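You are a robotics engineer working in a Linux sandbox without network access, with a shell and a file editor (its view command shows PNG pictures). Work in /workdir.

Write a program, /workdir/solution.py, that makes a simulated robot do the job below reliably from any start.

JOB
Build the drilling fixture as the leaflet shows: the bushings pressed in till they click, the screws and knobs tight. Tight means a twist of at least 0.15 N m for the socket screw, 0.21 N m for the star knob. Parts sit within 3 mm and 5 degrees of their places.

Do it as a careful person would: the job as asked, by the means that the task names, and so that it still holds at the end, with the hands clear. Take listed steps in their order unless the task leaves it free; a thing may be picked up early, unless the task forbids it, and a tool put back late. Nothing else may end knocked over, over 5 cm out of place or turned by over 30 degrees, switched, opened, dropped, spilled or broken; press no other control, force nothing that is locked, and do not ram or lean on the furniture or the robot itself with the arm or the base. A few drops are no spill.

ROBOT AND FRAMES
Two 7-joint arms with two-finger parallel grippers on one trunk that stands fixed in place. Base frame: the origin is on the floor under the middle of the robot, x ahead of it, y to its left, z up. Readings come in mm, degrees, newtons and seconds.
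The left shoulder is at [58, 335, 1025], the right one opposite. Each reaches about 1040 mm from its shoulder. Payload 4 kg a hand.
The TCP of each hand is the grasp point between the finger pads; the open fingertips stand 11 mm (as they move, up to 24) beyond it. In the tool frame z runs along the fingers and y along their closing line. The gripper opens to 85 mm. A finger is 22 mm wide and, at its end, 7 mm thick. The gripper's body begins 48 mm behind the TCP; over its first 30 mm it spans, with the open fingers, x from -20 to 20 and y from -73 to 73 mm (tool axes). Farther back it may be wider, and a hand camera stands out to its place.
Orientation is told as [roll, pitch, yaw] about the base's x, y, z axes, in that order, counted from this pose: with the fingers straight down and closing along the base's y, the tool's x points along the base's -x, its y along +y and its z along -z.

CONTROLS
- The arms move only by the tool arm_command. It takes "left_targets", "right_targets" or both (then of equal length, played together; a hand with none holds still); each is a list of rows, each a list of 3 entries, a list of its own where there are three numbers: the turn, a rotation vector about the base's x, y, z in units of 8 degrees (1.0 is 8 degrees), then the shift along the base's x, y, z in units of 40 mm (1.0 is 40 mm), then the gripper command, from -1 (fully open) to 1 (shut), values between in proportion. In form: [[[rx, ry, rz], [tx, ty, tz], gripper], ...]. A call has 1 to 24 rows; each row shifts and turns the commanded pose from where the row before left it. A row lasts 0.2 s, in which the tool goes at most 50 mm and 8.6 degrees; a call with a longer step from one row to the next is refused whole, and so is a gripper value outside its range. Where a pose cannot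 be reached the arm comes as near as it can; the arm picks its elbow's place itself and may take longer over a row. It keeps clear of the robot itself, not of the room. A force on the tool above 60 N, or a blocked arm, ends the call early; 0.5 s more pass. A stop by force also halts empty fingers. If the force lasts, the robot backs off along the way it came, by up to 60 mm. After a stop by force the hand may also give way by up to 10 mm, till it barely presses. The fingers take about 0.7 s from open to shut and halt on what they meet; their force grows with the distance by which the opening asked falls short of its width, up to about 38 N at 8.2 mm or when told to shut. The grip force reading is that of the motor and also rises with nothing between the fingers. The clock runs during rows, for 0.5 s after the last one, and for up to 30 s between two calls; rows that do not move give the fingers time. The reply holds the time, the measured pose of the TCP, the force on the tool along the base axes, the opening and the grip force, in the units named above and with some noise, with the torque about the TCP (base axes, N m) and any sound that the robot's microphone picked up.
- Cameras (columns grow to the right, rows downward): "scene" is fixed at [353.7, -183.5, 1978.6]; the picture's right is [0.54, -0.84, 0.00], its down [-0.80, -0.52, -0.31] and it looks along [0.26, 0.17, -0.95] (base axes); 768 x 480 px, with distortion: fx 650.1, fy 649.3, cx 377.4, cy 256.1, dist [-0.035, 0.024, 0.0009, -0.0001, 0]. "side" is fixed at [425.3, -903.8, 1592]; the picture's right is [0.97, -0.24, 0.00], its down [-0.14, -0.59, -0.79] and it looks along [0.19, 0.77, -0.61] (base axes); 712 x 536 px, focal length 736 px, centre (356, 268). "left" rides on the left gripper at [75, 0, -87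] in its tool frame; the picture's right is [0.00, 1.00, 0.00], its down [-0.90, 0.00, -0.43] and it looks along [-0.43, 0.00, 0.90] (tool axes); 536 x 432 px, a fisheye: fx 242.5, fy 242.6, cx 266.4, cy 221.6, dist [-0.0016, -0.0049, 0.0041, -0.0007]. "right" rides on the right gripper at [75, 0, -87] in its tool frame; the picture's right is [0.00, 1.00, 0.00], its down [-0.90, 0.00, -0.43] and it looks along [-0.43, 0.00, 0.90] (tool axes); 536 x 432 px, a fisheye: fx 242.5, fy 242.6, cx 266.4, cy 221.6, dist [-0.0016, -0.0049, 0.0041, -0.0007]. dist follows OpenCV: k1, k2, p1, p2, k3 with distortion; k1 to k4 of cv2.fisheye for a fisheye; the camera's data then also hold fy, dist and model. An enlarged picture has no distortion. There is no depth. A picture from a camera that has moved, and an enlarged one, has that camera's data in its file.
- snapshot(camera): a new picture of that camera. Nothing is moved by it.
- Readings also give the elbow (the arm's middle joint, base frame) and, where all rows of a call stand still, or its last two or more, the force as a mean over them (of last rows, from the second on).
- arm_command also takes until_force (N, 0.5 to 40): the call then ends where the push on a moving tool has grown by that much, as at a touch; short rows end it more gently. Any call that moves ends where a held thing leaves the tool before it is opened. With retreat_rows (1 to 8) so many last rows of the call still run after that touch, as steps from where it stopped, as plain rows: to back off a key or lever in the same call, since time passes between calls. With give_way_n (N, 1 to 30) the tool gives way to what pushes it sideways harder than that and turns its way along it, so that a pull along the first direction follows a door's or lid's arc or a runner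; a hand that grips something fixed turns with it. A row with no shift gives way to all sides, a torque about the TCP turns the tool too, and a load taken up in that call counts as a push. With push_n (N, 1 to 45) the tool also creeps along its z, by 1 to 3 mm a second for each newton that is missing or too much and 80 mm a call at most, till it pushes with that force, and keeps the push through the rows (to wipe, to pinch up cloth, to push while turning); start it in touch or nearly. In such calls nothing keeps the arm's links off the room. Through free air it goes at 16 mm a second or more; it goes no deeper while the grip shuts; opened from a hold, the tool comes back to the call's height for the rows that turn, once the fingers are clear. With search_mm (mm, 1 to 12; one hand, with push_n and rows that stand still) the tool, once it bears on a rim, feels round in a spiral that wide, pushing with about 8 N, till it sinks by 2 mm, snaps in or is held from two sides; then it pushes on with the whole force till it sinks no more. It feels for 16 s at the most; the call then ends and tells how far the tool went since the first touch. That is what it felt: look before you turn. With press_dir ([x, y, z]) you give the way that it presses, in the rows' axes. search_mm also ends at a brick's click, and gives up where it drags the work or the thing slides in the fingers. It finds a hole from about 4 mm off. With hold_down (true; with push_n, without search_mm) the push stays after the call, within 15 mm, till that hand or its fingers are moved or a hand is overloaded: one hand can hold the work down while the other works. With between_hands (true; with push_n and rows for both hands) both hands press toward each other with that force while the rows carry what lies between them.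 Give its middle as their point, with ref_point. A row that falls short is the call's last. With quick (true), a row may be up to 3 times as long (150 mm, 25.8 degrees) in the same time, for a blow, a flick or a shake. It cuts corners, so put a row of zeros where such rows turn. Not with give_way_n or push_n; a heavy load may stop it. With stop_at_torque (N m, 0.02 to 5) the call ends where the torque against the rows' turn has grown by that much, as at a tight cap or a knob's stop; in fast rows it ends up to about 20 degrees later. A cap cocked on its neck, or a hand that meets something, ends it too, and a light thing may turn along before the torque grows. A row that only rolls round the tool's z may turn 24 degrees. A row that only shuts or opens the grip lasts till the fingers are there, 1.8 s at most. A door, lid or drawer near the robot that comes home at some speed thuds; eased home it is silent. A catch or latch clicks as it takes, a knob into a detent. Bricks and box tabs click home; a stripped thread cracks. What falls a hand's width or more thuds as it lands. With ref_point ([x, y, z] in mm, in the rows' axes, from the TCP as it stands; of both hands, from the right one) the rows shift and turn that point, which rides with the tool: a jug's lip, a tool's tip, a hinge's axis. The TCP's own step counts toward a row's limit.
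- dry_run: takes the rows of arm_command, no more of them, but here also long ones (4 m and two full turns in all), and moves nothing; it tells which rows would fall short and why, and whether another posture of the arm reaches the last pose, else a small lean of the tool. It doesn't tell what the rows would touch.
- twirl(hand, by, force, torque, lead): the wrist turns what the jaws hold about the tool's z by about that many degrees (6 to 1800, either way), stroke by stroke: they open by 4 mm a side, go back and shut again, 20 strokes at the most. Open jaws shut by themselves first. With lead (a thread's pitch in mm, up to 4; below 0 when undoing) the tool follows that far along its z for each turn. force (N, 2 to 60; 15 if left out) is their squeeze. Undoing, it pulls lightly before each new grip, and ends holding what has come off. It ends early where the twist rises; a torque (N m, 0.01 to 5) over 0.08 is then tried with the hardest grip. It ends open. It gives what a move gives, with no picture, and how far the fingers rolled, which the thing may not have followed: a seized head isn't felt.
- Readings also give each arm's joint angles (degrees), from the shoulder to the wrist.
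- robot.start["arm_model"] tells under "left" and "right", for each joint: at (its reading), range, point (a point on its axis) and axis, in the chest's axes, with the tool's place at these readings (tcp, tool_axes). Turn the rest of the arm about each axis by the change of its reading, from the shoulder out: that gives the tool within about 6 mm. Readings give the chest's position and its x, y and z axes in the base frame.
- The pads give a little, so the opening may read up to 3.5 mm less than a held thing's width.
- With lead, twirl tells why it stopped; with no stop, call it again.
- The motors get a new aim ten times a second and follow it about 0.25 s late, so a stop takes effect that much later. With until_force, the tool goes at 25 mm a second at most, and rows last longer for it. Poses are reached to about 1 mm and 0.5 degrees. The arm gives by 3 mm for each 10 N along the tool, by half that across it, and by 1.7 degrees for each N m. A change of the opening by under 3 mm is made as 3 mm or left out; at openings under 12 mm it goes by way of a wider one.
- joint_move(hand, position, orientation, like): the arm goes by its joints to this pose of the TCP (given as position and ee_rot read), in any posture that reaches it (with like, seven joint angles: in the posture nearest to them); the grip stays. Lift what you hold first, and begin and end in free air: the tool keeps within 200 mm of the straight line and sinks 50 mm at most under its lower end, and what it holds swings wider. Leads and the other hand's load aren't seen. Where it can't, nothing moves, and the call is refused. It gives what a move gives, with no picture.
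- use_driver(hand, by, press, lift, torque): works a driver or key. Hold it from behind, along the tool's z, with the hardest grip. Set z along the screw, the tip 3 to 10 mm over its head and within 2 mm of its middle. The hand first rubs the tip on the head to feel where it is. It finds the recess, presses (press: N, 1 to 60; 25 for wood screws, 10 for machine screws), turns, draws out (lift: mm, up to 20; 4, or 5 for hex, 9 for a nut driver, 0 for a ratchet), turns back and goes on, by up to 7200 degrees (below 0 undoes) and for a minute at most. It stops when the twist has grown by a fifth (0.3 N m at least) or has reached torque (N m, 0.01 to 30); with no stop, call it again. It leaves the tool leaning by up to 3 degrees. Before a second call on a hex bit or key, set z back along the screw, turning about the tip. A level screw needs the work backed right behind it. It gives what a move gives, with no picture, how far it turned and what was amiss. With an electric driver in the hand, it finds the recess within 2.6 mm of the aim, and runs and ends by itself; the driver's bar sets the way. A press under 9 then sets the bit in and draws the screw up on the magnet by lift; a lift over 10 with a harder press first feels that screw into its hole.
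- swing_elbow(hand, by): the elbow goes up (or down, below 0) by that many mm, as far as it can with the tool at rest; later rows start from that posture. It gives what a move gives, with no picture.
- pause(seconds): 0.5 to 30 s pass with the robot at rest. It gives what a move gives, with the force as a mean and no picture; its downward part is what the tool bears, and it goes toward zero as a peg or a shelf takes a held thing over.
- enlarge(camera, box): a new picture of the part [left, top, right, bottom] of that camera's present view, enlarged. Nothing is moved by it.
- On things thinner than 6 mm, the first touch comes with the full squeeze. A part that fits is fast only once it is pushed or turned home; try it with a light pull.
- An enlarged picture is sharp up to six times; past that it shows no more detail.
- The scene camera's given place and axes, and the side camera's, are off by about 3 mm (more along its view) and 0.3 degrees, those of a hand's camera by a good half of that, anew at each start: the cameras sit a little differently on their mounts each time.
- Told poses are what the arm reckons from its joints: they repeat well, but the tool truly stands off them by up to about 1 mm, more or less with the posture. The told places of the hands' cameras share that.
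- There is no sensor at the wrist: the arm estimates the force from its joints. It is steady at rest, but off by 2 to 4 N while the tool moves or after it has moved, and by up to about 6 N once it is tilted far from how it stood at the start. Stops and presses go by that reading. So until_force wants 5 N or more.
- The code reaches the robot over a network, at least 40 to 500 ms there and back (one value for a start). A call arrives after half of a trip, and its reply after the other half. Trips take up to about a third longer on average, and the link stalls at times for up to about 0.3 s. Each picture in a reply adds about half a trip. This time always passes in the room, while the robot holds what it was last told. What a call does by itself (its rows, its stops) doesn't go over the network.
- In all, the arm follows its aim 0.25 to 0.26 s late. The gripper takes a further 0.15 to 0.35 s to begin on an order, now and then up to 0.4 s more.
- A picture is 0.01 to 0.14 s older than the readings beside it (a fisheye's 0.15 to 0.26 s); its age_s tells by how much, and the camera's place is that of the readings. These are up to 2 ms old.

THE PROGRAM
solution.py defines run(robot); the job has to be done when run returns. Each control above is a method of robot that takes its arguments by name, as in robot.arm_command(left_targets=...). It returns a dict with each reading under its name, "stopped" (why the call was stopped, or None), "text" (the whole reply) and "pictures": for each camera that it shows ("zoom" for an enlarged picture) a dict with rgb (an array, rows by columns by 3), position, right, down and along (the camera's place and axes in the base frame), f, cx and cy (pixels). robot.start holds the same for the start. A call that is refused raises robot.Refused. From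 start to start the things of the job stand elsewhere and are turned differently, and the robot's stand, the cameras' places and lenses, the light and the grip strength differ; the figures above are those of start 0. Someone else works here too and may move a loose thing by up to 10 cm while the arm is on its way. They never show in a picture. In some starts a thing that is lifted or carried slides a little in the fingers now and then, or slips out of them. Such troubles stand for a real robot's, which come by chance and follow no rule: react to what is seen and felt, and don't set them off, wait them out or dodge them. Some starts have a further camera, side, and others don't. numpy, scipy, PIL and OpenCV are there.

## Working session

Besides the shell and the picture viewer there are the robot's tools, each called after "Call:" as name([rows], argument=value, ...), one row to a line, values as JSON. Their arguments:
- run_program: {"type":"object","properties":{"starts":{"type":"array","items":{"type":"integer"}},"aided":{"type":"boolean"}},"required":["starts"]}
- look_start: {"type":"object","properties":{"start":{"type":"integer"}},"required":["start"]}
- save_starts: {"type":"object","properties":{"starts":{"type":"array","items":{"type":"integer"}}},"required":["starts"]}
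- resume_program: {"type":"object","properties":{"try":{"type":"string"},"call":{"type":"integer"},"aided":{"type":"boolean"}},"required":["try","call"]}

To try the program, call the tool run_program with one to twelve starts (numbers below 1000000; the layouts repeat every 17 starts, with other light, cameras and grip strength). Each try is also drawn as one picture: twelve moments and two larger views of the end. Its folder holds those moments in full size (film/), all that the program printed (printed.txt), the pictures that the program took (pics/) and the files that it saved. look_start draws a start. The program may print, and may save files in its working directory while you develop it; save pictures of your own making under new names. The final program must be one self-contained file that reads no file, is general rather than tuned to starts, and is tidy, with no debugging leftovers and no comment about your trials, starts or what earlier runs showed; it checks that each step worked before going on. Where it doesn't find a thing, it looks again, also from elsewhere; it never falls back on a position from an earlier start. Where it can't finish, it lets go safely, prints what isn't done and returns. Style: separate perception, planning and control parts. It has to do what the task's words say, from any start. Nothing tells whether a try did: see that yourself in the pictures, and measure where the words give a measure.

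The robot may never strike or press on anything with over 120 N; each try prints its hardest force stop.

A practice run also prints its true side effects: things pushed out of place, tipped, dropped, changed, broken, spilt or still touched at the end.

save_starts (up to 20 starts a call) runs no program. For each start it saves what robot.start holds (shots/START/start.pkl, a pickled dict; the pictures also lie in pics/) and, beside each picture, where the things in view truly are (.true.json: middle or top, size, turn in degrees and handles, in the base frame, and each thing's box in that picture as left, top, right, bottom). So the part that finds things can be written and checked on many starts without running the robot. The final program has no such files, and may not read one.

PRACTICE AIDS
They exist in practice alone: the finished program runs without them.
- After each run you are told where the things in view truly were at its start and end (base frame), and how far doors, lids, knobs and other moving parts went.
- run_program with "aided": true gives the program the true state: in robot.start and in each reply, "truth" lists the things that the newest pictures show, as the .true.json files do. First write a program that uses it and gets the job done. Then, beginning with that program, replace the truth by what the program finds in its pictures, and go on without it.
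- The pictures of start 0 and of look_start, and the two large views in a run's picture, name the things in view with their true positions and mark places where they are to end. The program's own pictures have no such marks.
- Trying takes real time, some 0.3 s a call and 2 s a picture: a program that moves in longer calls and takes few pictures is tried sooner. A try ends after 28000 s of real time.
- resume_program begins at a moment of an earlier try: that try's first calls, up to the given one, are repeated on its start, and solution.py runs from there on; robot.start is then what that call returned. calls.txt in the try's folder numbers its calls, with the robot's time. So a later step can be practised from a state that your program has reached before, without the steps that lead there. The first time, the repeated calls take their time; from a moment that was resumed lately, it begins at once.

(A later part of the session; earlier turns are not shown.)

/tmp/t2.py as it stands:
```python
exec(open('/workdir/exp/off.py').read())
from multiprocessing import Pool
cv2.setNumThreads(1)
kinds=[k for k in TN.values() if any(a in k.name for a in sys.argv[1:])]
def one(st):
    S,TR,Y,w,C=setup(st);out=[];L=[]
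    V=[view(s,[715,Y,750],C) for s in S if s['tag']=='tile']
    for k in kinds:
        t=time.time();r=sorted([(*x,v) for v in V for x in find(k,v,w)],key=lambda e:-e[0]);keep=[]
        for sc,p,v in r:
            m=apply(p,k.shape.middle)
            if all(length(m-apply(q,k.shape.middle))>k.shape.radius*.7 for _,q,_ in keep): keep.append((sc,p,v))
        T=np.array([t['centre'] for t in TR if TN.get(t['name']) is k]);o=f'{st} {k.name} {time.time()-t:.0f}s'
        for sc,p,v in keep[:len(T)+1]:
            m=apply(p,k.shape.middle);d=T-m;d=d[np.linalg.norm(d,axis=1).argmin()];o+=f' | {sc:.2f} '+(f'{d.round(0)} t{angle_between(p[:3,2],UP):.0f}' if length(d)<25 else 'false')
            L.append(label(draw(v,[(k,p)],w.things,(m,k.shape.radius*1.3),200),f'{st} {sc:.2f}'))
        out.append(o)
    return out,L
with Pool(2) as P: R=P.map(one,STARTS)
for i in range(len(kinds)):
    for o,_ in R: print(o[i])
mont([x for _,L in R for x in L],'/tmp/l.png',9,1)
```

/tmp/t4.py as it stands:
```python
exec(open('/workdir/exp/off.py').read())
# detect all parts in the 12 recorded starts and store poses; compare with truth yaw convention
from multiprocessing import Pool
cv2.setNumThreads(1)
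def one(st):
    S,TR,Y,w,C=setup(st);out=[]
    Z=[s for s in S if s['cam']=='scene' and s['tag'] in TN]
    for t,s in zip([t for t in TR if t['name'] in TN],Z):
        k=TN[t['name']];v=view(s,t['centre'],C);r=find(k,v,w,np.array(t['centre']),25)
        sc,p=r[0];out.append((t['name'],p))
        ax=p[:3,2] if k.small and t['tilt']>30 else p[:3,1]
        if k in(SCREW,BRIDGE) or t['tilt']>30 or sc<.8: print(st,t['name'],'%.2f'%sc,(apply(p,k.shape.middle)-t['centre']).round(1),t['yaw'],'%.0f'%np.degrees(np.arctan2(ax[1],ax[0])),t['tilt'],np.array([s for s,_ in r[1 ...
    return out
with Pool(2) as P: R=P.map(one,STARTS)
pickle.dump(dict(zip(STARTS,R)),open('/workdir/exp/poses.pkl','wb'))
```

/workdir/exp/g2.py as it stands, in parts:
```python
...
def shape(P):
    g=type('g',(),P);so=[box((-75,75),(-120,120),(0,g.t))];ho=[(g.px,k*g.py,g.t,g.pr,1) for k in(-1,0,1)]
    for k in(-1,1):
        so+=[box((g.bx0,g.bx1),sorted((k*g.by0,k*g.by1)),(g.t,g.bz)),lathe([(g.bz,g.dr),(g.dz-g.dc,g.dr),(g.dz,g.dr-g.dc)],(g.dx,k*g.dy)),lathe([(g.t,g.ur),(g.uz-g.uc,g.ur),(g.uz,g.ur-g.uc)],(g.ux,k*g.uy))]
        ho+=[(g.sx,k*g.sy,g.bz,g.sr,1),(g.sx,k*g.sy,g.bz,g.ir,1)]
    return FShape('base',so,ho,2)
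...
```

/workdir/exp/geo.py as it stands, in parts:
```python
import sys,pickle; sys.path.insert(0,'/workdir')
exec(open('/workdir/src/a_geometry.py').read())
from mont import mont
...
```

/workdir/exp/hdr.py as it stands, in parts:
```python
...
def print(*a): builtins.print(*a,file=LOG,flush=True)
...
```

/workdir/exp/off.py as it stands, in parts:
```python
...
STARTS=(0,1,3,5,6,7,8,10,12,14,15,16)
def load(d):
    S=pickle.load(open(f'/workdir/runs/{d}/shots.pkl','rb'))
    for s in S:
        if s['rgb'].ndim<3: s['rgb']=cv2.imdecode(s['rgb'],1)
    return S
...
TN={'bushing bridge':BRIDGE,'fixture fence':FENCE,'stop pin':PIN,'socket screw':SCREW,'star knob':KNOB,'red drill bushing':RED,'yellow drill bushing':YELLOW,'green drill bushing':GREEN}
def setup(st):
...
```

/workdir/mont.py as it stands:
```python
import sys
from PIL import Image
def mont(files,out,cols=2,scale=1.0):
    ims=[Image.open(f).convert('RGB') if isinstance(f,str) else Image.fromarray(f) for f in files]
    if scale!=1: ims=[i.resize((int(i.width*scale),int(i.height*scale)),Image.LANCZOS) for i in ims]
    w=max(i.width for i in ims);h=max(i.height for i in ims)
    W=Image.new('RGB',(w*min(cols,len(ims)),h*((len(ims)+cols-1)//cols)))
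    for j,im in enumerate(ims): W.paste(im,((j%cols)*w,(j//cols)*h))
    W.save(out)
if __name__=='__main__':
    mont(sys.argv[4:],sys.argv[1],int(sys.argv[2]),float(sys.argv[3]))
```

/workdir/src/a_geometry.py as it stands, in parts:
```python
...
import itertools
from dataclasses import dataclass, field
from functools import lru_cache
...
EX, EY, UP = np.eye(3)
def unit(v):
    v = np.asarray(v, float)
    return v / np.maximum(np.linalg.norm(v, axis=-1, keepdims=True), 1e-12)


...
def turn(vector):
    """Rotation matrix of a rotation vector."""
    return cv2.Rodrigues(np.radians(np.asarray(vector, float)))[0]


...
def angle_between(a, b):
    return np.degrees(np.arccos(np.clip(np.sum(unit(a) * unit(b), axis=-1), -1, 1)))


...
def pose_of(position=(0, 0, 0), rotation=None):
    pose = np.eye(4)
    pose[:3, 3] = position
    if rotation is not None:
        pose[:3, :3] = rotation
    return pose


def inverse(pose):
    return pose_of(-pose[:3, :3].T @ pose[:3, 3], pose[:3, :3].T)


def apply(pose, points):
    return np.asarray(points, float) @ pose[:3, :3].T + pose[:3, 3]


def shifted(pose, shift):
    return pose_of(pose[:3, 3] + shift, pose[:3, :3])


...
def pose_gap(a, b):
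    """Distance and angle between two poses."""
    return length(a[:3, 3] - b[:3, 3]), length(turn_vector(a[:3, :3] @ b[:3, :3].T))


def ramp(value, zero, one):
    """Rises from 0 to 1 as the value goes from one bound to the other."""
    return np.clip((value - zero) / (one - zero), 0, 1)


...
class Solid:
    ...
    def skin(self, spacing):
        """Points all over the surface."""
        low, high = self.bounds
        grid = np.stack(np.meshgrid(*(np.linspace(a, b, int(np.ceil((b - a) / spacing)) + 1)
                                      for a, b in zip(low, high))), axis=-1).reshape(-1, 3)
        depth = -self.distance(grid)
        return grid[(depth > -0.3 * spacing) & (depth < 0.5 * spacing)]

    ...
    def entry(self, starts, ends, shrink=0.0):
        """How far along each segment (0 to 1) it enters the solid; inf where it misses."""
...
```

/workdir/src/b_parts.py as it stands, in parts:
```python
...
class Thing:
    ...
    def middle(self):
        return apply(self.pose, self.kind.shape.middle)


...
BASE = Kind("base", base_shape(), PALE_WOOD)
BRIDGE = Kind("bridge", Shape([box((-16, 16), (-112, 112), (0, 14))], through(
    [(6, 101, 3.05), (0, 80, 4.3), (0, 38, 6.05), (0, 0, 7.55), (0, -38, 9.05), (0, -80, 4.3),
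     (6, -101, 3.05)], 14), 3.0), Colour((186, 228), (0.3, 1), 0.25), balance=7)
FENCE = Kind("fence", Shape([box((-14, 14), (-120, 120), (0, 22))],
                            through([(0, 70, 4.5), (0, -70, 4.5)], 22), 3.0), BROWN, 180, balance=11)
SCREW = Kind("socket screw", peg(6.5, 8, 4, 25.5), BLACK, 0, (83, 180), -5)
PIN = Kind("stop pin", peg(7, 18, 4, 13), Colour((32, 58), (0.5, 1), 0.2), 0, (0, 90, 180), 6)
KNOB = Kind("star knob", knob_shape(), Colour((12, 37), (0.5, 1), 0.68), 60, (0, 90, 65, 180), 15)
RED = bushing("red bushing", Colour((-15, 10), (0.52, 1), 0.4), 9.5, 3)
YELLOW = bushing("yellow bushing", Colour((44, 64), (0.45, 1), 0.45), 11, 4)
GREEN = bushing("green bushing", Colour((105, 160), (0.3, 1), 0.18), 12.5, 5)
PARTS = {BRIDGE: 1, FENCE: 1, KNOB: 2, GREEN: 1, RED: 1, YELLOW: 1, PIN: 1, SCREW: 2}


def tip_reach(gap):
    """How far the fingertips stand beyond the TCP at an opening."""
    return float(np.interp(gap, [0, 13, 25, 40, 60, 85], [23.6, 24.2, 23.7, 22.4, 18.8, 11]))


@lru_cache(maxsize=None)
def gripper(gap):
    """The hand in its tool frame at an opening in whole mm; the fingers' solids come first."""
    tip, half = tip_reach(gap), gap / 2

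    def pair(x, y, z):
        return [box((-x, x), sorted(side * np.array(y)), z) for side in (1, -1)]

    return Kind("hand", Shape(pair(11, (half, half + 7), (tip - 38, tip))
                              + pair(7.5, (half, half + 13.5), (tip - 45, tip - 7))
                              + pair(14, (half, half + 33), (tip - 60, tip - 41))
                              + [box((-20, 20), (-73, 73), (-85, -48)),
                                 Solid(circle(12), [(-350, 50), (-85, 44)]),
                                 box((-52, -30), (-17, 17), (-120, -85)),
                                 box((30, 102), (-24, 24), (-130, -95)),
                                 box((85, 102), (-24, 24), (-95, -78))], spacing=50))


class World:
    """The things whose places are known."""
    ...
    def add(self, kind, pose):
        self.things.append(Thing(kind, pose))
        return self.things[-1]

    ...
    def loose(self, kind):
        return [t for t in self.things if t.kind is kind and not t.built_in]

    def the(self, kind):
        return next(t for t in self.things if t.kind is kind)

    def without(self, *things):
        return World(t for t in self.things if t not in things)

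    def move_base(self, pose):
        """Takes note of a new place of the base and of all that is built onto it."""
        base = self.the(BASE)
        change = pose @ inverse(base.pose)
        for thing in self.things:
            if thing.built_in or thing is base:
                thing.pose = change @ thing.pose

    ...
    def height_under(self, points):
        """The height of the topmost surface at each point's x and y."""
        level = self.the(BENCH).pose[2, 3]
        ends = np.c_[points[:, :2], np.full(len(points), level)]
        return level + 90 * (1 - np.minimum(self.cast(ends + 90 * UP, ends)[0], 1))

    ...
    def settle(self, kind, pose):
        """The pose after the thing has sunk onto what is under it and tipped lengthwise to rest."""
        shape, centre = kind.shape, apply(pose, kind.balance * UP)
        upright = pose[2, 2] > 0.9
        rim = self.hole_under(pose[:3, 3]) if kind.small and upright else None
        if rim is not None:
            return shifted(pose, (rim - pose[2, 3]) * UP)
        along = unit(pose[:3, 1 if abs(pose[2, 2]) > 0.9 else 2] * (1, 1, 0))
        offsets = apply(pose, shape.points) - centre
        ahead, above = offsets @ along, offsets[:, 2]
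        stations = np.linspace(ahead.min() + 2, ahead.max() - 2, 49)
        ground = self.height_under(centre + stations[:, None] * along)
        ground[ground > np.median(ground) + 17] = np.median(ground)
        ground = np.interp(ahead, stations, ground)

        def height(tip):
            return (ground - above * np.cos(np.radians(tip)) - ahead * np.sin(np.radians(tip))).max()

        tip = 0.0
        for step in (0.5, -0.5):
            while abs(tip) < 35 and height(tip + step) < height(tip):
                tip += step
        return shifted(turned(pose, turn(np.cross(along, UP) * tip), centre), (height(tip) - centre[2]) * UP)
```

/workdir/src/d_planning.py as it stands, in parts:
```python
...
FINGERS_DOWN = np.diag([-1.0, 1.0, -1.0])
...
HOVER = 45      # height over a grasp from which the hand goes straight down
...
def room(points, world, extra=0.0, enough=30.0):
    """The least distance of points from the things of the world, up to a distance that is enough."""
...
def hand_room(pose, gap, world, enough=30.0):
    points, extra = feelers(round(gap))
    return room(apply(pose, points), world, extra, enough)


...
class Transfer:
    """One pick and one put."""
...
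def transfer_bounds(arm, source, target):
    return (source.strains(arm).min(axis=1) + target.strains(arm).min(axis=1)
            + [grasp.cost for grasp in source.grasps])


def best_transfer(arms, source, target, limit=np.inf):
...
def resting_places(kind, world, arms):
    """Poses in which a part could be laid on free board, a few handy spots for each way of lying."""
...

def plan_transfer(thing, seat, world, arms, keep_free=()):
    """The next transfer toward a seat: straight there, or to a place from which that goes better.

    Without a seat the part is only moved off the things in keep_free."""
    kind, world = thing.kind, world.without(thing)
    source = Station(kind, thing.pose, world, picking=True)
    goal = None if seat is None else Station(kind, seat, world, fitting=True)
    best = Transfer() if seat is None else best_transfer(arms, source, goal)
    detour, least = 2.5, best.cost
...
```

```bash
cd /workdir; python3 - <<'E'
s=open('/workdir/src/b_parts.py').read()
s=s.replace('''        ground = self.height_under(centre + stations[:, None] * along)
''','''        keels = [centre + stations[:, None] * along + aside * np.cross(along, UP)
                 for aside in ((0,) if kind.small else (-12, 0, 12))]
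        ground = np.max([self.height_under(keel) for keel in keels], axis=0)
''')
s=s.replace('''PARTS = {BRIDGE: 1, FENCE: 1, KNOB: 2, GREEN: 1, RED: 1, YELLOW: 1, PIN: 1, SCREW: 2}
''','''PARTS = {BRIDGE: 1, FENCE: 1, KNOB: 2, GREEN: 1, RED: 1, YELLOW: 1, PIN: 1, SCREW: 2}


@dataclass(eq=False)
class Seat:
    """Where a part belongs on the base, and three heights of the part over that place."""
    name: str
    kind: Kind
    place: tuple
    entry: float        # it begins to go into its hole or onto its pins
    release: float      # the fingers let go
    rest: float = 0.0   # it may stay this high until it is pressed or turned home

    def pose(self, base, height=0.0):
        return base @ pose_of(self.place + height * UP)


BRIDGE_SEAT = Seat("bridge", BRIDGE, (-20, 0, 40), 8, 0.6)
SCREW_SEATS = [Seat("left screw", SCREW, (-20, 80, 54), 25.5, 12, 8),
               Seat("right screw", SCREW, (-20, -80, 54), 25.5, 12, 8)]
BUSHING_SEATS = [Seat(kind.name, kind, (-20, y, 54), 13, 5, 6) for kind, y in ((RED, 38), (YELLOW, 0), (GREEN, -38))]
FENCE_SEAT = Seat("fence", FENCE, (50, 0, 18), 38, 0.8)
KNOB_SEATS = [Seat("left knob", KNOB, (50, 70, 40), 16, 8.5, 8),
              Seat("right knob", KNOB, (50, -70, 40), 16, 8.5, 8)]
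PIN_SEAT = Seat("stop pin", PIN, (-56, -45, 18), 13, 5, 6)
SEATS = [BRIDGE_SEAT, *SCREW_SEATS, *BUSHING_SEATS, FENCE_SEAT, *KNOB_SEATS, PIN_SEAT]
''')
open('/workdir/src/b_parts.py','w').write(s)
E
sed -i 's/sc,p=r\[0\];/sc,p=[x for x in r if length(apply(x[1],k.shape.middle)-t["centre"])<6][0];/' /tmp/t4.py; export OMP_NUM_THREADS=1; python3 /tmp/t4.py | grep "14 bush"
cat > /tmp/t5.py <<'E'
exec(open('/workdir/exp/off.py').read())
from multiprocessing import Pool
PO=pickle.load(open('/workdir/exp/poses.pkl','rb'))
arms=[Arm(n,(0,0,1024.7)) for n in('left','right')]
def one(st):
    S,TR,Y,w,C=setup(st);out=[]
    for n,p in PO[st]: w.add(TN[n],p)
    def do(th,seat,keep=()):
        o=''
        for i in range(4):
            t=time.time();tr=plan_transfer(th,seat and seat.pose(w.the(BASE).pose,seat.release),w,arms,keep)
            if tr.arm is None: o+=' FAIL';break
            o+=' [%s c%.1f l%.0f/%.0f w%.0f %.0fs]'%(tr.arm.name[0],tr.cost,angle_between(tr.pick[:3,2],-UP),angle_between(tr.put[:3,2],-UP),tr.grasp.width,time.time()-t)
            th.pose=tr.put@inverse(tr.grasp.tool)
            if tr.fitting or not seat: break
        return o
    for seat in SEATS:
        if seat is BUSHING_SEATS[0]:
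            B=w.the(BASE).pose;keep=[Thing(BASE,shifted(B,(-90,0,0)))]
            for th in w.things:
                if th.kind in PARTS and not th.built_in and room(apply(th.pose,th.kind.shape.points),World(keep))<10: out.append(f'{st} clear {th.kind.name}'+do(th,None,keep))
            w.move_base(keep[0].pose)
        th=max(w.loose(seat.kind),key=lambda t:t.pose[1,3]);m=th.middle.round()-(0,Y,0)
        o=do(th,seat)
        if o.count('[')>1 or 'FAIL' in o or seat.kind is SCREW or float(o.split(' c')[1].split()[0])>3: out.append(f'{st} {seat.name} {m}'+o)
        th.pose=seat.pose(w.the(BASE).pose,seat.rest if seat.kind is SCREW else 0);th.built_in=True
    return out
with Pool(2) as P:
    for o in P.imap(one,[int(a) for a in sys.argv[1:]] or STARTS): print('\n'.join(o),flush=True)
E
time timeout 560 python3 /tmp/t5.py 2>&1 | tail -70
```

```text
14 bushing bridge 0.97 [ 1.   0.2 -4.5] 152.0 -28 4 [0.73 0.14]
0 left screw [890.  -2. 746.] FAIL
0 right screw [617. -63. 755.] [r c0.4 l4/5 w13 4s] [r c2.5 l44/40 w13 0s]
1 bridge [839. 374. 754.] [l c1.2 l13/10 w32 4s] [r c1.4 l10/10 w32 0s]
1 left screw [ 540. -168.  751.] [r c0.7 l8/15 w13 4s] [l c2.6 l44/40 w13 0s]
1 right screw [ 695. -251.  755.] FAIL
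1 clear star knob [r c0.0 l0/0 w31 1s]
3 left screw [ 568. -206.  755.] [r c2.7 l1/0 w34 6s] [r c2.5 l44/40 w13 0s]
3 right screw [ 896. -245.  746.] [r c2.5 l30/0 w34 3s] [r c2.4 l44/40 w13 0s]
5 left screw [ 537. -116.  746.] [r c1.6 l0/0 w34 7s] [r c2.4 l44/40 w13 0s]
5 right screw [ 618. -269.  755.] [r c0.8 l16/15 w13 4s] [r c2.5 l44/40 w13 0s]
6 left screw [550. -12. 754.] [r c2.1 l29/50 w13 0s]
6 right screw [ 817. -157.  755.] FAIL
7 left screw [622. -22. 755.] [l c3.2 l24/60 w13 1s]
7 right screw [ 665. -260.  755.] [r c1.2 l26/25 w13 5s] [r c2.7 l24/60 w13 0s]
7 fence [867. 120. 760.] [l c8.2 l21/0 w28 3s]
8 left screw [595. -63. 755.] [r c2.8 l44/40 w13 0s]
8 right screw [ 659. -155.  755.] [r c2.2 l0/0 w34 5s] [r c2.5 l44/40 w13 0s]
10 left screw [570.  40. 755.] [r c2.6 l45/40 w13 0s]
10 right screw [ 623. -272.  755.] [r c2.8 l35/50 w13 0s]
10 right knob [906. 127. 755.] [r c3.1 l46/44 w36 1s] [l c2.2 l25/40 w36 0s]
12 bridge [767. 405. 753.] [l c0.5 l3/0 w32 5s] [r c0.6 l10/10 w32 0s]
12 left screw [861.  11. 755.] [r c1.6 l26/25 w13 4s] [l c2.4 l44/40 w13 0s]
12 right screw [ 584. -165.  755.] [r c1.1 l0/0 w34 4s] [l c2.7 l44/40 w13 0s]
12 clear star knob [r c0.0 l1/0 w31 0s]
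14 left screw [ 851. -107.  755.] [r c4.7 l47/46 w13 4s] [l c2.5 l45/40 w13 0s]
14 right screw [ 717. -159.  755.] FAIL
14 clear star knob [l c0.0 l0/0 w31 1s]
14 right knob [507.  20. 756.] [l c3.6 l42/50 w36 0s]
15 bridge [835. 381. 753.] [l c3.1 l24/20 w32 4s] [r c0.9 l10/10 w32 0s]
15 left screw [ 856. -215.  755.] FAIL
15 right screw [ 654. -283.  755.] [r c2.3 l42/40 w13 0s]
16 left screw [ 855. -241.  755.] FAIL
16 right screw [ 621. -273.  755.] [r c2.8 l45/40 w13 0s]
16 clear star knob [l c0.0 l0/0 w31 1s]
real	0m54.725s
user	1m45.665s
sys	0m1.036s
```

```bash
cd /workdir
cp /tmp/t5.py /tmp/t2.py /tmp/t4.py exp/
cat > /tmp/t6.py <<'E'
exec(open('/workdir/exp/off.py').read())
PO=pickle.load(open('/workdir/exp/poses.pkl','rb'));L=[]
for st,m in((0,(890,-2)),(1,(695,-251)),(6,(817,-157)),(14,(717,-159)),(15,(856,-215)),(16,(855,-241)),(3,(896,-245)),(3,(568,-206)),(5,(537,-116)),(8,(659,-155)),(12,(584,-165)),(14,(851,-107))):
    S,TR,Y,w,C=setup(st);c=np.array([m[0],m[1]+Y])
    for n,p in PO[st]: w.add(TN[n],p)
    im=np.full((420,420,3),255,np.uint8)
    for th in w.things[1:]:
        for so in th.kind.shape.solids:
            q=apply(th.pose,so.corners)[:,:2]-c;uv=(210-3*q[:,::-1])*16
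            cv2.polylines(im,[cv2.convexHull(uv.astype(np.int32))],True,(255,0,0) if th.kind is SCREW else (0,0,0),1,cv2.LINE_AA,4)
    cv2.rectangle(im,(0,0),(419,419),(0,0,255));cv2.putText(im,f'{st} Y{Y}',(5,20),0,.6,(0,0,255));L.append(im)
mont(L,'/tmp/l.png',4,1)
E
python3 /tmp/t6.py
```

```text
(no output)
```

View /tmp/l.png

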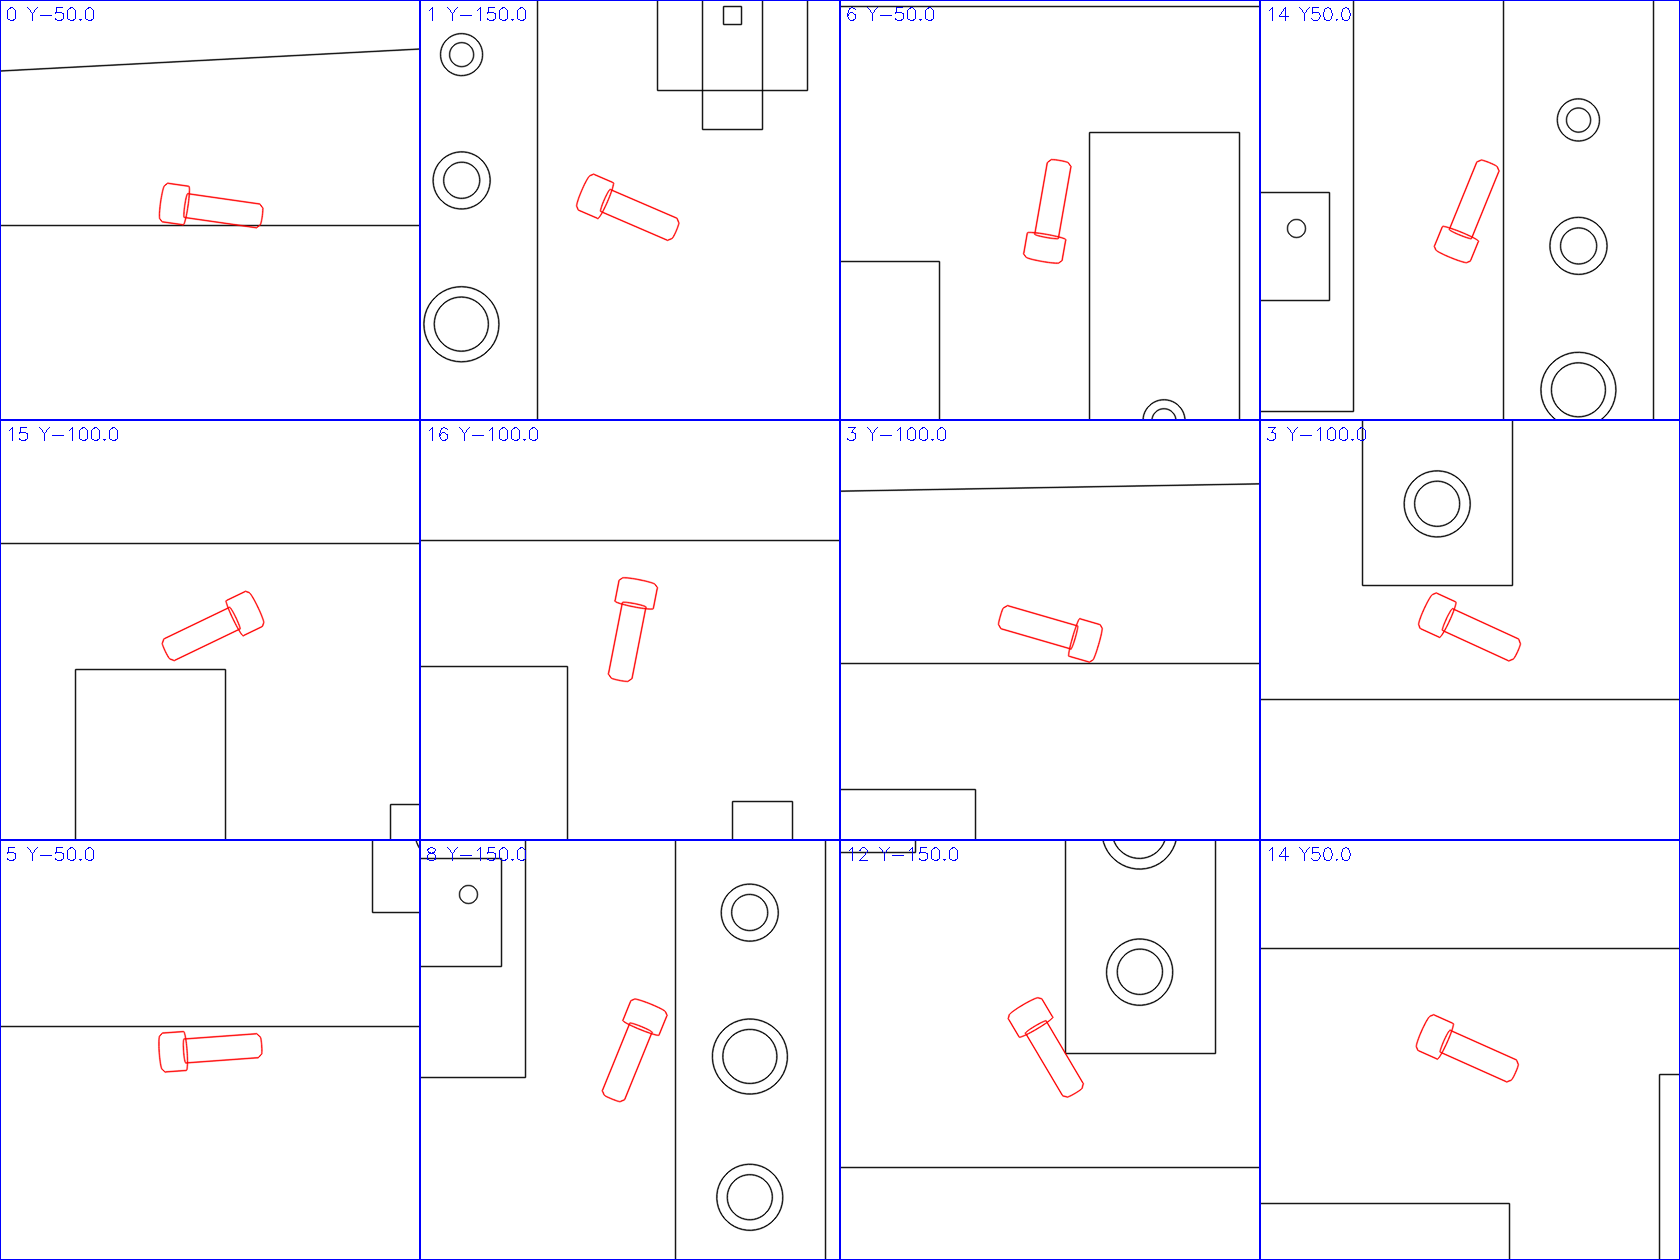

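```bash
cd /workdir; python3 - <<'E'
s=open('/workdir/src/d_planning.py').read()
s=s[:s.index("@dataclass(eq=False)\nclass Grasp")]+'''@dataclass(eq=False)
class Grasp:
    tool: np.ndarray        # the tool's pose in the part's frame
    width: float
    opening: float
    cost: float
    exact: bool = True      # whether the part can be fitted from this grasp


@lru_cache(maxsize=None)
def grasps_of(kind):
    """The grasps in which the pads lie square to a part; the hand may lean about their closing line."""
    across, _, height = kind.shape.size

    def grasp(point, rotation, width, aside, depth, cost):
        rotation = rotation @ FINGERS_DOWN
        tool = pose_of(point - rotation @ (aside, 0, tip_reach(width) - depth), rotation)
        return Grasp(tool, width, width + 9, cost)

    leans = range(-170, 181, 10)
    if not kind.small:
        return [grasp((0, along, height / 2), turn(lean * EX) @ turn(side * UP), across, 0, depth,
                      (along / 45) ** 2 + abs(depth - 4) / 5 + abs(lean) / 60)
                for lean in range(-40, 41, 10) for side in (90, -90)
                for along in (0, 20, -20, 45, -45) for depth in (4, 2, 0, -2)]
    if kind is KNOB:
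        return [grasp(18 * UP, turn(spin * UP) @ turn(lean * EY), width, 0, depth, cost + abs(depth - 7) / 5)
                for lean in leans for spin, width, cost in ((0, 31.1, 0), (30, 36, 1)) for depth in (7, 4)]
    head = kind.shape.solids[0].bounds[1][2] / 2 * UP
    return [grasp(head, turn(lean * EY), across, aside, depth, (aside / 12) ** 2 + ((5.5 - depth) / 4) ** 2)
            for lean in leans for aside in (0, 4, -4, 7, -7) for depth in (5.2, 3.8, 2.8, 1.5)]


def rough_grasps(kind, pose, arms):
    """Pinches of a part askew, which serve only to get it out of an awkward spot; the best come first."""
    middle = apply(pose, kind.shape.middle)
    surface = kind.shape.points if kind.small else kind.shape.solids[0].skin(2.5)
    points = apply(pose, surface[np.abs(surface[:, 1]) < 36]) - middle
    heading = np.degrees(np.arctan2(pose[1, 1], pose[0, 1]))
    yaws = np.arange(0, 360, 6) if kind.small else (heading, heading + 180)
    tools = np.array([pose_of(middle, turn(yaw * UP) @ turn(roll * EX) @ turn(lean * EY) @ FINGERS_DOWN)
                      for yaw in yaws for roll in range(-24, 25, 8 if kind.small else 3)
                      for lean in range(-48, 49, 8)])
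    strains = np.min([arm.strain(tools, HOVER) for arm in arms], axis=0)
    asides = np.arange(-21, 21.1, 1.5)
    found = []
    for rotation, strain in zip(tools[np.isfinite(strains), :3, :3], strains[np.isfinite(strains)]):
        local, up = points @ rotation, rotation[2]

        def extent(among, y=local[:, 1]):
            return np.where(among, y, 99).min(axis=1), np.where(among, y, -99).max(axis=1)

        beside = np.abs(local[:, 0] - asides[:, None]) - 11
        low, high = extent(beside < 2.5 + 4 * abs(up[0]))
        centres, openings = (low + high) / 2, high - low + 5
        depths = (points[:, 2].min() + 1 - asides * up[0] - centres * up[1]
                  + 11 * abs(up[0]) + (openings / 2 + 7) * abs(up[1])) / up[2]
        off_pad = np.maximum(beside, local[:, 2] - depths[:, None])
        low, high = extent(off_pad < 0)
        touches = [(off_pad < 0) & (np.abs(local[:, 1] - y[:, None]) < 0.3) for y in (low, high)]
        first, second = (touch @ local / np.maximum(touch.sum(axis=1, keepdims=True), 1) for touch in touches)
        slants = angle_between(second - first, EY)
        wedge = np.ptp(extent(off_pad < 1.5), axis=0) - (high - low)
        margin = np.minimum(np.abs(high - low - np.ptp(extent(off_pad < -1.5), axis=0)), 2)
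        costs = 1 + (slants / 18) ** 2 + wedge + 0.7 * margin + (asides / 20) ** 2
        for i in np.flatnonzero((high - low > 7) & (slants < 28) & (wedge < 1.1)):
            width = high[i] - low[i]
            tool = pose_of(middle + rotation @ (asides[i], centres[i], depths[i] - tip_reach(width)), rotation)
            found.append((costs[i] + strain, Grasp(inverse(pose) @ tool, width, openings[i], costs[i], False)))
    return sorted(found, key=lambda entry: entry[0])


def crowding(tool, grasp, world):
    """The cost of what stands around the fingers in a grasp and on the way down to it."""
    if any(hand_room(tool, gap, world, 1) < 0.7 for gap in (grasp.opening, grasp.width)):
        return np.inf
    around = min(hand_room(shifted(tool, lift * UP), grasp.opening, world, 5) for lift in (4, 25, HOVER))
    return np.inf if around < 0.7 else 2.5 * float(ramp(around, 4.5, 0.7)) ** 2


def roomy_rough_grasps(thing, world, arms, count=12):
    kept = []
    for cost, grasp in rough_grasps(thing.kind, thing.pose, arms)[:12000]:
        if len(kept) == count and cost > kept[-1][0]:
            break
        cost += crowding(thing.pose @ grasp.tool, grasp, world)
        if np.isfinite(cost):
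            kept = sorted(kept + [(cost, grasp)], key=lambda entry: entry[0])[:count]
    return [grasp for _, grasp in kept]


class Station:
    """A pose of a part, and the ways in which each arm can have each grasp on the part there."""

    def __init__(self, kind, pose, grasps, world, fitting=False):
        self.pose, self.grasps, self.world, self.fitting = pose, grasps, world, fitting
        step = 15 if kind.symmetry == 0 or (fitting and kind.small) else kind.symmetry
        self.likes = np.array([pose @ pose_of(rotation=turn(spin * UP)) for spin in range(0, 360, step)])
        self.floor = apply(pose, kind.shape.corners)[:, 2].min()
        self.tables, self.known = {}, {}

    def strains(self, arm):
        """The arm's strain for each grasp and each of the part's like poses."""
        if arm not in self.tables:
            tools = self.likes @ np.array([grasp.tool for grasp in self.grasps])[:, None]
            lowest = tools[..., 2, 3] + 23 * tools[..., 2, 2] - 11 * np.abs(tools[..., 2, :2]).sum(axis=-1)
            usable = (tools[..., 2, 2] < -0.5) & (lowest > self.floor - 3)
            usable &= np.array([[grasp.exact or not self.fitting] for grasp in self.grasps])
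            self.tables[arm] = np.full(usable.shape, np.inf)
            self.tables[arm][usable] = arm.strain(tools[usable], HOVER) + 2 * np.abs(tools[usable][:, 2, 1])
        return self.tables[arm]

    def access(self, arm, index):
        """The cost and the tool pose of the best way to have a grasp here."""
        if (arm, index) not in self.known:
            grasp, strains = self.grasps[index], self.strains(arm)[index]
            best = np.inf, None
            for like in np.argsort(strains)[:10]:
                if strains[like] >= best[0] - 0.2:
                    break
                tool = self.likes[like] @ grasp.tool
                best = min(best, (strains[like] + crowding(tool, grasp, self.world), tool), key=lambda way: way[0])
            self.known[arm, index] = best
        return self.known[arm, index]


'''+s[s.index("@dataclass\nclass Transfer"):]
s=s[:s.index("def plan_transfer")]+'''def plan_transfer(thing, seat, world, arms, keep_free=(), tried=()):
    """The next transfer toward a seat: straight there, or to a place from which that goes better.

    Without a seat the part is only moved off the things in keep_free. Picks like those tried cost more."""
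    kind, world = thing.kind, world.without(thing)
    crowded = World(world.things + list(keep_free))
    if kind.symmetry == 0 and abs(thing.pose[2, 2]) < 0.95:
        level = unit(np.cross(UP, thing.pose[:3, 2]))
        thing.pose = pose_of(thing.pose[:3, 3], np.c_[level, np.cross(thing.pose[:3, 2], level), thing.pose[:3, 2]])

    def shunned(grasp):
        repeats = sum(pose_gap(thing.pose @ grasp.tool, tool)[1] < 15 for tool in tried)
        return replace(grasp, cost=grasp.cost + 0.7 * repeats)

    grasps = [shunned(grasp) for grasp in grasps_of(kind)]
    goal = None if seat is None else Station(kind, seat, grasps, world, fitting=True)
    best = Transfer() if seat is None else best_transfer(arms, Station(kind, thing.pose, grasps, world), goal)
    detour, least = 2.5, best.cost
    if least < detour + 1.5:
        return best
    lifts = grasps + [shunned(grasp) for grasp in roomy_rough_grasps(thing, world, arms)]
    source = Station(kind, thing.pose, lifts, world)

    def bound(a, b):
        return 0 if b is None else min(transfer_bounds(arm, a, b).min() for arm in arms)

    stops = []
    for pose in resting_places(kind, crowded, arms):
        arrival, departure = Station(kind, shifted(pose, 2 * UP), lifts, crowded), Station(kind, pose, grasps, crowded)
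        dead_end = 20 - 5 * pose[2, 2]
        stops.append((bound(source, arrival) + min(bound(departure, goal), dead_end), arrival, departure, dead_end))
    for rank, (estimate, arrival, departure, dead_end) in enumerate(sorted(stops, key=lambda stop: stop[0])):
        if detour + estimate >= least or (rank > 12 and least < 16):
            break
        first = best_transfer(arms, source, arrival, least - detour)
        if detour + first.cost < least:
            onward = 0 if goal is None else min(best_transfer(arms, departure, goal).cost, dead_end)
            if detour + first.cost + onward < least:
                best, least = first, detour + first.cost + onward
    return best


'''
open('/workdir/src/d_planning.py','w').write(s)
s=open('/workdir/src/a_geometry.py').read()
s=s.replace("dataclass, field","dataclass, replace");open('/workdir/src/a_geometry.py','w').write(s)
E
sed -i "s/w%.0f %.0fs\]'%(tr.arm.name\[0\]/w%.0f %.0fs]'%(tr.arm.name[0]+('' if tr.grasp.exact else ' ROUGH%.1f'%tr.grasp.cost)/" exp/t5.py
export OMP_NUM_THREADS=1; time timeout 560 python3 exp/t5.py 2>&1 | tail -70
```

```text
0 left screw [890.  -2. 746.] [r ROUGH2.5 c3.8 l40/25 w34 6s] [r c2.2 l44/40 w13 0s]
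0 right screw [617. -63. 755.] [r c3.7 l24/60 w13 0s]
1 bridge [839. 374. 754.] [l c1.2 l23/20 w32 5s] [r c1.4 l10/10 w32 0s]
1 left screw [ 540. -168.  751.] [r c0.4 l8/15 w13 10s] [l c2.4 l44/40 w13 0s]
1 right screw [ 695. -251.  755.] [r ROUGH1.3 c2.2 l25/5 w35 12s] [r c2.4 l34/50 w13 0s]
1 clear star knob [r c0.0 l0/0 w31 8s]
3 left screw [ 568. -206.  755.] [r ROUGH1.1 c1.1 l0/1 w35 11s] [r c2.3 l44/40 w13 0s]
3 right screw [ 896. -245.  746.] [r ROUGH1.2 c2.0 l24/9 w35 5s] [r c2.2 l44/40 w13 0s]
5 left screw [ 537. -116.  746.] [r ROUGH1.2 c1.3 l0/1 w34 17s] [r c2.3 l44/40 w13 0s]
5 right screw [ 618. -269.  755.] [r c0.8 l16/15 w13 9s] [r c2.2 l34/50 w13 0s]
6 left screw [550. -12. 754.] [r c2.2 l29/50 w13 0s]
6 right screw [ 817. -157.  755.] [r ROUGH3.0 c4.5 l11/10 w34 15s] [r c2.5 l44/40 w13 0s]
7 left screw [622. -22. 755.] [l c3.2 l24/60 w13 1s]
7 right screw [ 665. -260.  755.] [r c1.3 l26/25 w13 10s] [r c2.3 l24/60 w13 0s]
7 fence [867. 120. 760.] [l ROUGH2.0 c4.6 l21/21 w31 2s] [l c0.3 l0/0 w28 0s]
8 left screw [595. -63. 755.] [r c2.8 l44/40 w13 0s]
8 right screw [ 659. -155.  755.] [r ROUGH1.1 c1.4 l0/0 w35 10s] [r c2.3 l44/40 w13 0s]
10 left screw [570.  40. 755.] [r c2.6 l45/40 w13 0s]
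10 right screw [ 623. -272.  755.] [r c2.8 l45/40 w13 0s]
10 right knob [906. 127. 755.] [r ROUGH1.1 c2.7 l40/38 w37 2s] [r c2.2 l25/40 w36 0s]
12 bridge [767. 405. 753.] [l c0.5 l3/0 w32 5s] [r c0.6 l10/10 w32 0s]
12 left screw [861.  11. 755.] [r c1.6 l26/25 w13 6s] [l c2.2 l44/40 w13 0s]
12 right screw [ 584. -165.  755.] [r ROUGH1.0 c1.2 l0/1 w35 11s] [r c2.5 l24/60 w13 0s]
12 clear star knob [r c0.0 l1/0 w31 8s]
14 left screw [ 851. -107.  755.] [r ROUGH1.1 c2.0 l32/6 w35 6s] [r c2.3 l44/40 w13 0s]
14 right screw [ 717. -159.  755.] [r ROUGH1.2 c1.6 l0/0 w34 13s] [r c2.3 l44/40 w13 0s]
14 clear star knob [l c0.0 l0/0 w31 9s]
14 right knob [507.  20. 756.] [l c3.6 l42/50 w36 0s]
15 bridge [835. 381. 753.] [l c2.7 l24/20 w32 5s] [r c0.9 l10/10 w32 0s]
15 left screw [ 856. -215.  755.] [r ROUGH1.8 c2.6 l16/16 w34 8s] [r c2.2 l44/40 w13 0s]
15 right screw [ 654. -283.  755.] [r c2.4 l52/30 w13 0s]
16 left screw [ 855. -241.  755.] [r ROUGH2.0 c3.4 l18/17 w14 8s] [l c2.3 l24/60 w13 0s]
16 right screw [ 621. -273.  755.] [r c2.9 l45/40 w13 0s]
16 clear star knob [l c0.0 l0/0 w31 9s]
real	2m6.201s
user	4m3.011s
sys	0m1.122s
```

```bash
cd /workdir; df -h . | tail -1; ls runs/009_start0 runs/009_start0/pics | head -24; head -c 600 runs/009_start0/pics/*zoom.json 2>/dev/null | head -8; grep -n -i "twirl" runs/006_start4/calls.txt | head; grep -n "fingers rolled" runs/00[678]_start4/log.txt | cut -c1-700 | head -5
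```

```text
/dev/vda        252G  2.2G   79G   3% /
runs/009_start0:
calls.txt
film
film.png
log.txt
pics
printed.txt
shots.pkl
solution.py

runs/009_start0/pics:
000_left.json
000_left.png
000_right.json
000_right.png
000_scene.json
000_scene.png
000_side.json
000_side.png
005_scene.json
005_scene.png
006_zoom.json
006_zoom.png
007_zoom.json
==> runs/009_start0/pics/006_zoom.json <==
{"position": [353.7, -183.5, 1978.6], "right": [0.5448, -0.8386, 0.0], "down": [-0.7975, -0.518, -0.3094], "along": [0.2594, 0.1685, -0.9509], "f": 1919.3, "cx": 14.5, "cy": -117.4, "age_s": 0.103}
==> runs/009_start0/pics/007_zoom.json <==
{"position": [353.7, -183.5, 1978.6], "right": [0.5448, -0.8386, 0.0], "down": [-0.7975, -0.518, -0.3094], "along": [0.2594, 0.1685, -0.9509], "f": 1992.6, "cx": 335.3, "cy": 80.8, "age_s": 0.105}
==> runs/009_start0/pics/008_zoom.json <==
{"position": [353.7, -183.5, 1978.6], "right": [0.5448, -0.8386, 0.0], "down": [-0.7975, -0.518, -0.3094], "along": [0.2594, 0.1685, -0.9509], "f": 2056.4, "cx": 657.1, "cy": 279.8, "age_s": 0.116}
==> runs/009_start0/pics/009_zoom.json <==
{"position": [353.7, -183.5, 1978.6], "right": [0.5448, -0.8386, 0.0], "down": [-0.7975, -0.518, -0.3094], "along": [0.2594, 0.1685, -0.9509], "f": 2102.1, "cx": 924.2, "cy": 445.7, "age_s": 0.104}
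60:60 177.3 s twirl
64:64 251.1 s twirl
68:68 302.1 s twirl
72:72 339.7 s twirl
runs/006_start4/log.txt:22:twirl t 177.3 [705.4, -230.6, 835.6] [0.6, 0.0, 19.3] F [0.6, -0.9, 0.2] T [-0.05, 0.18, 0.03] gap 18.4 0.0 stop None {'fingers rolled': 880.0, 'strokes': 6}
runs/006_start4/log.txt:24:twirl t 251.1 [704.9, -229.9, 832.6] [0.2, -0.4, 19.1] F [0.5, 0.9, 1.0] T [-0.26, 0.05, 0.0] gap 18.4 0.1 stop None {'fingers rolled': 900.0, 'strokes': 6}
runs/006_start4/log.txt:26:twirl t 302.1 [704.8, -230.0, 831.8] [-0.4, 0.4, 159.6] F [2.1, 0.9, 0.1] T [-0.41, 0.33, 0.05] gap 18.7 0.1 stop the twist at the wrist rose to the torque asked for {'fingers rolled': 383.0, 'strokes': 5}
runs/006_start4/log.txt:28:twirl t 339.7 [704.8, -230.5, 831.7] [-0.4, 0.5, 146.6] F [1.4, -0.5, 1.1] T [-0.12, 0.27, 0.06] gap 18.4 0.1 stop the twist at the wrist rose to the torque asked for {'fingers rolled': 163.0, 'strokes': 5}
```

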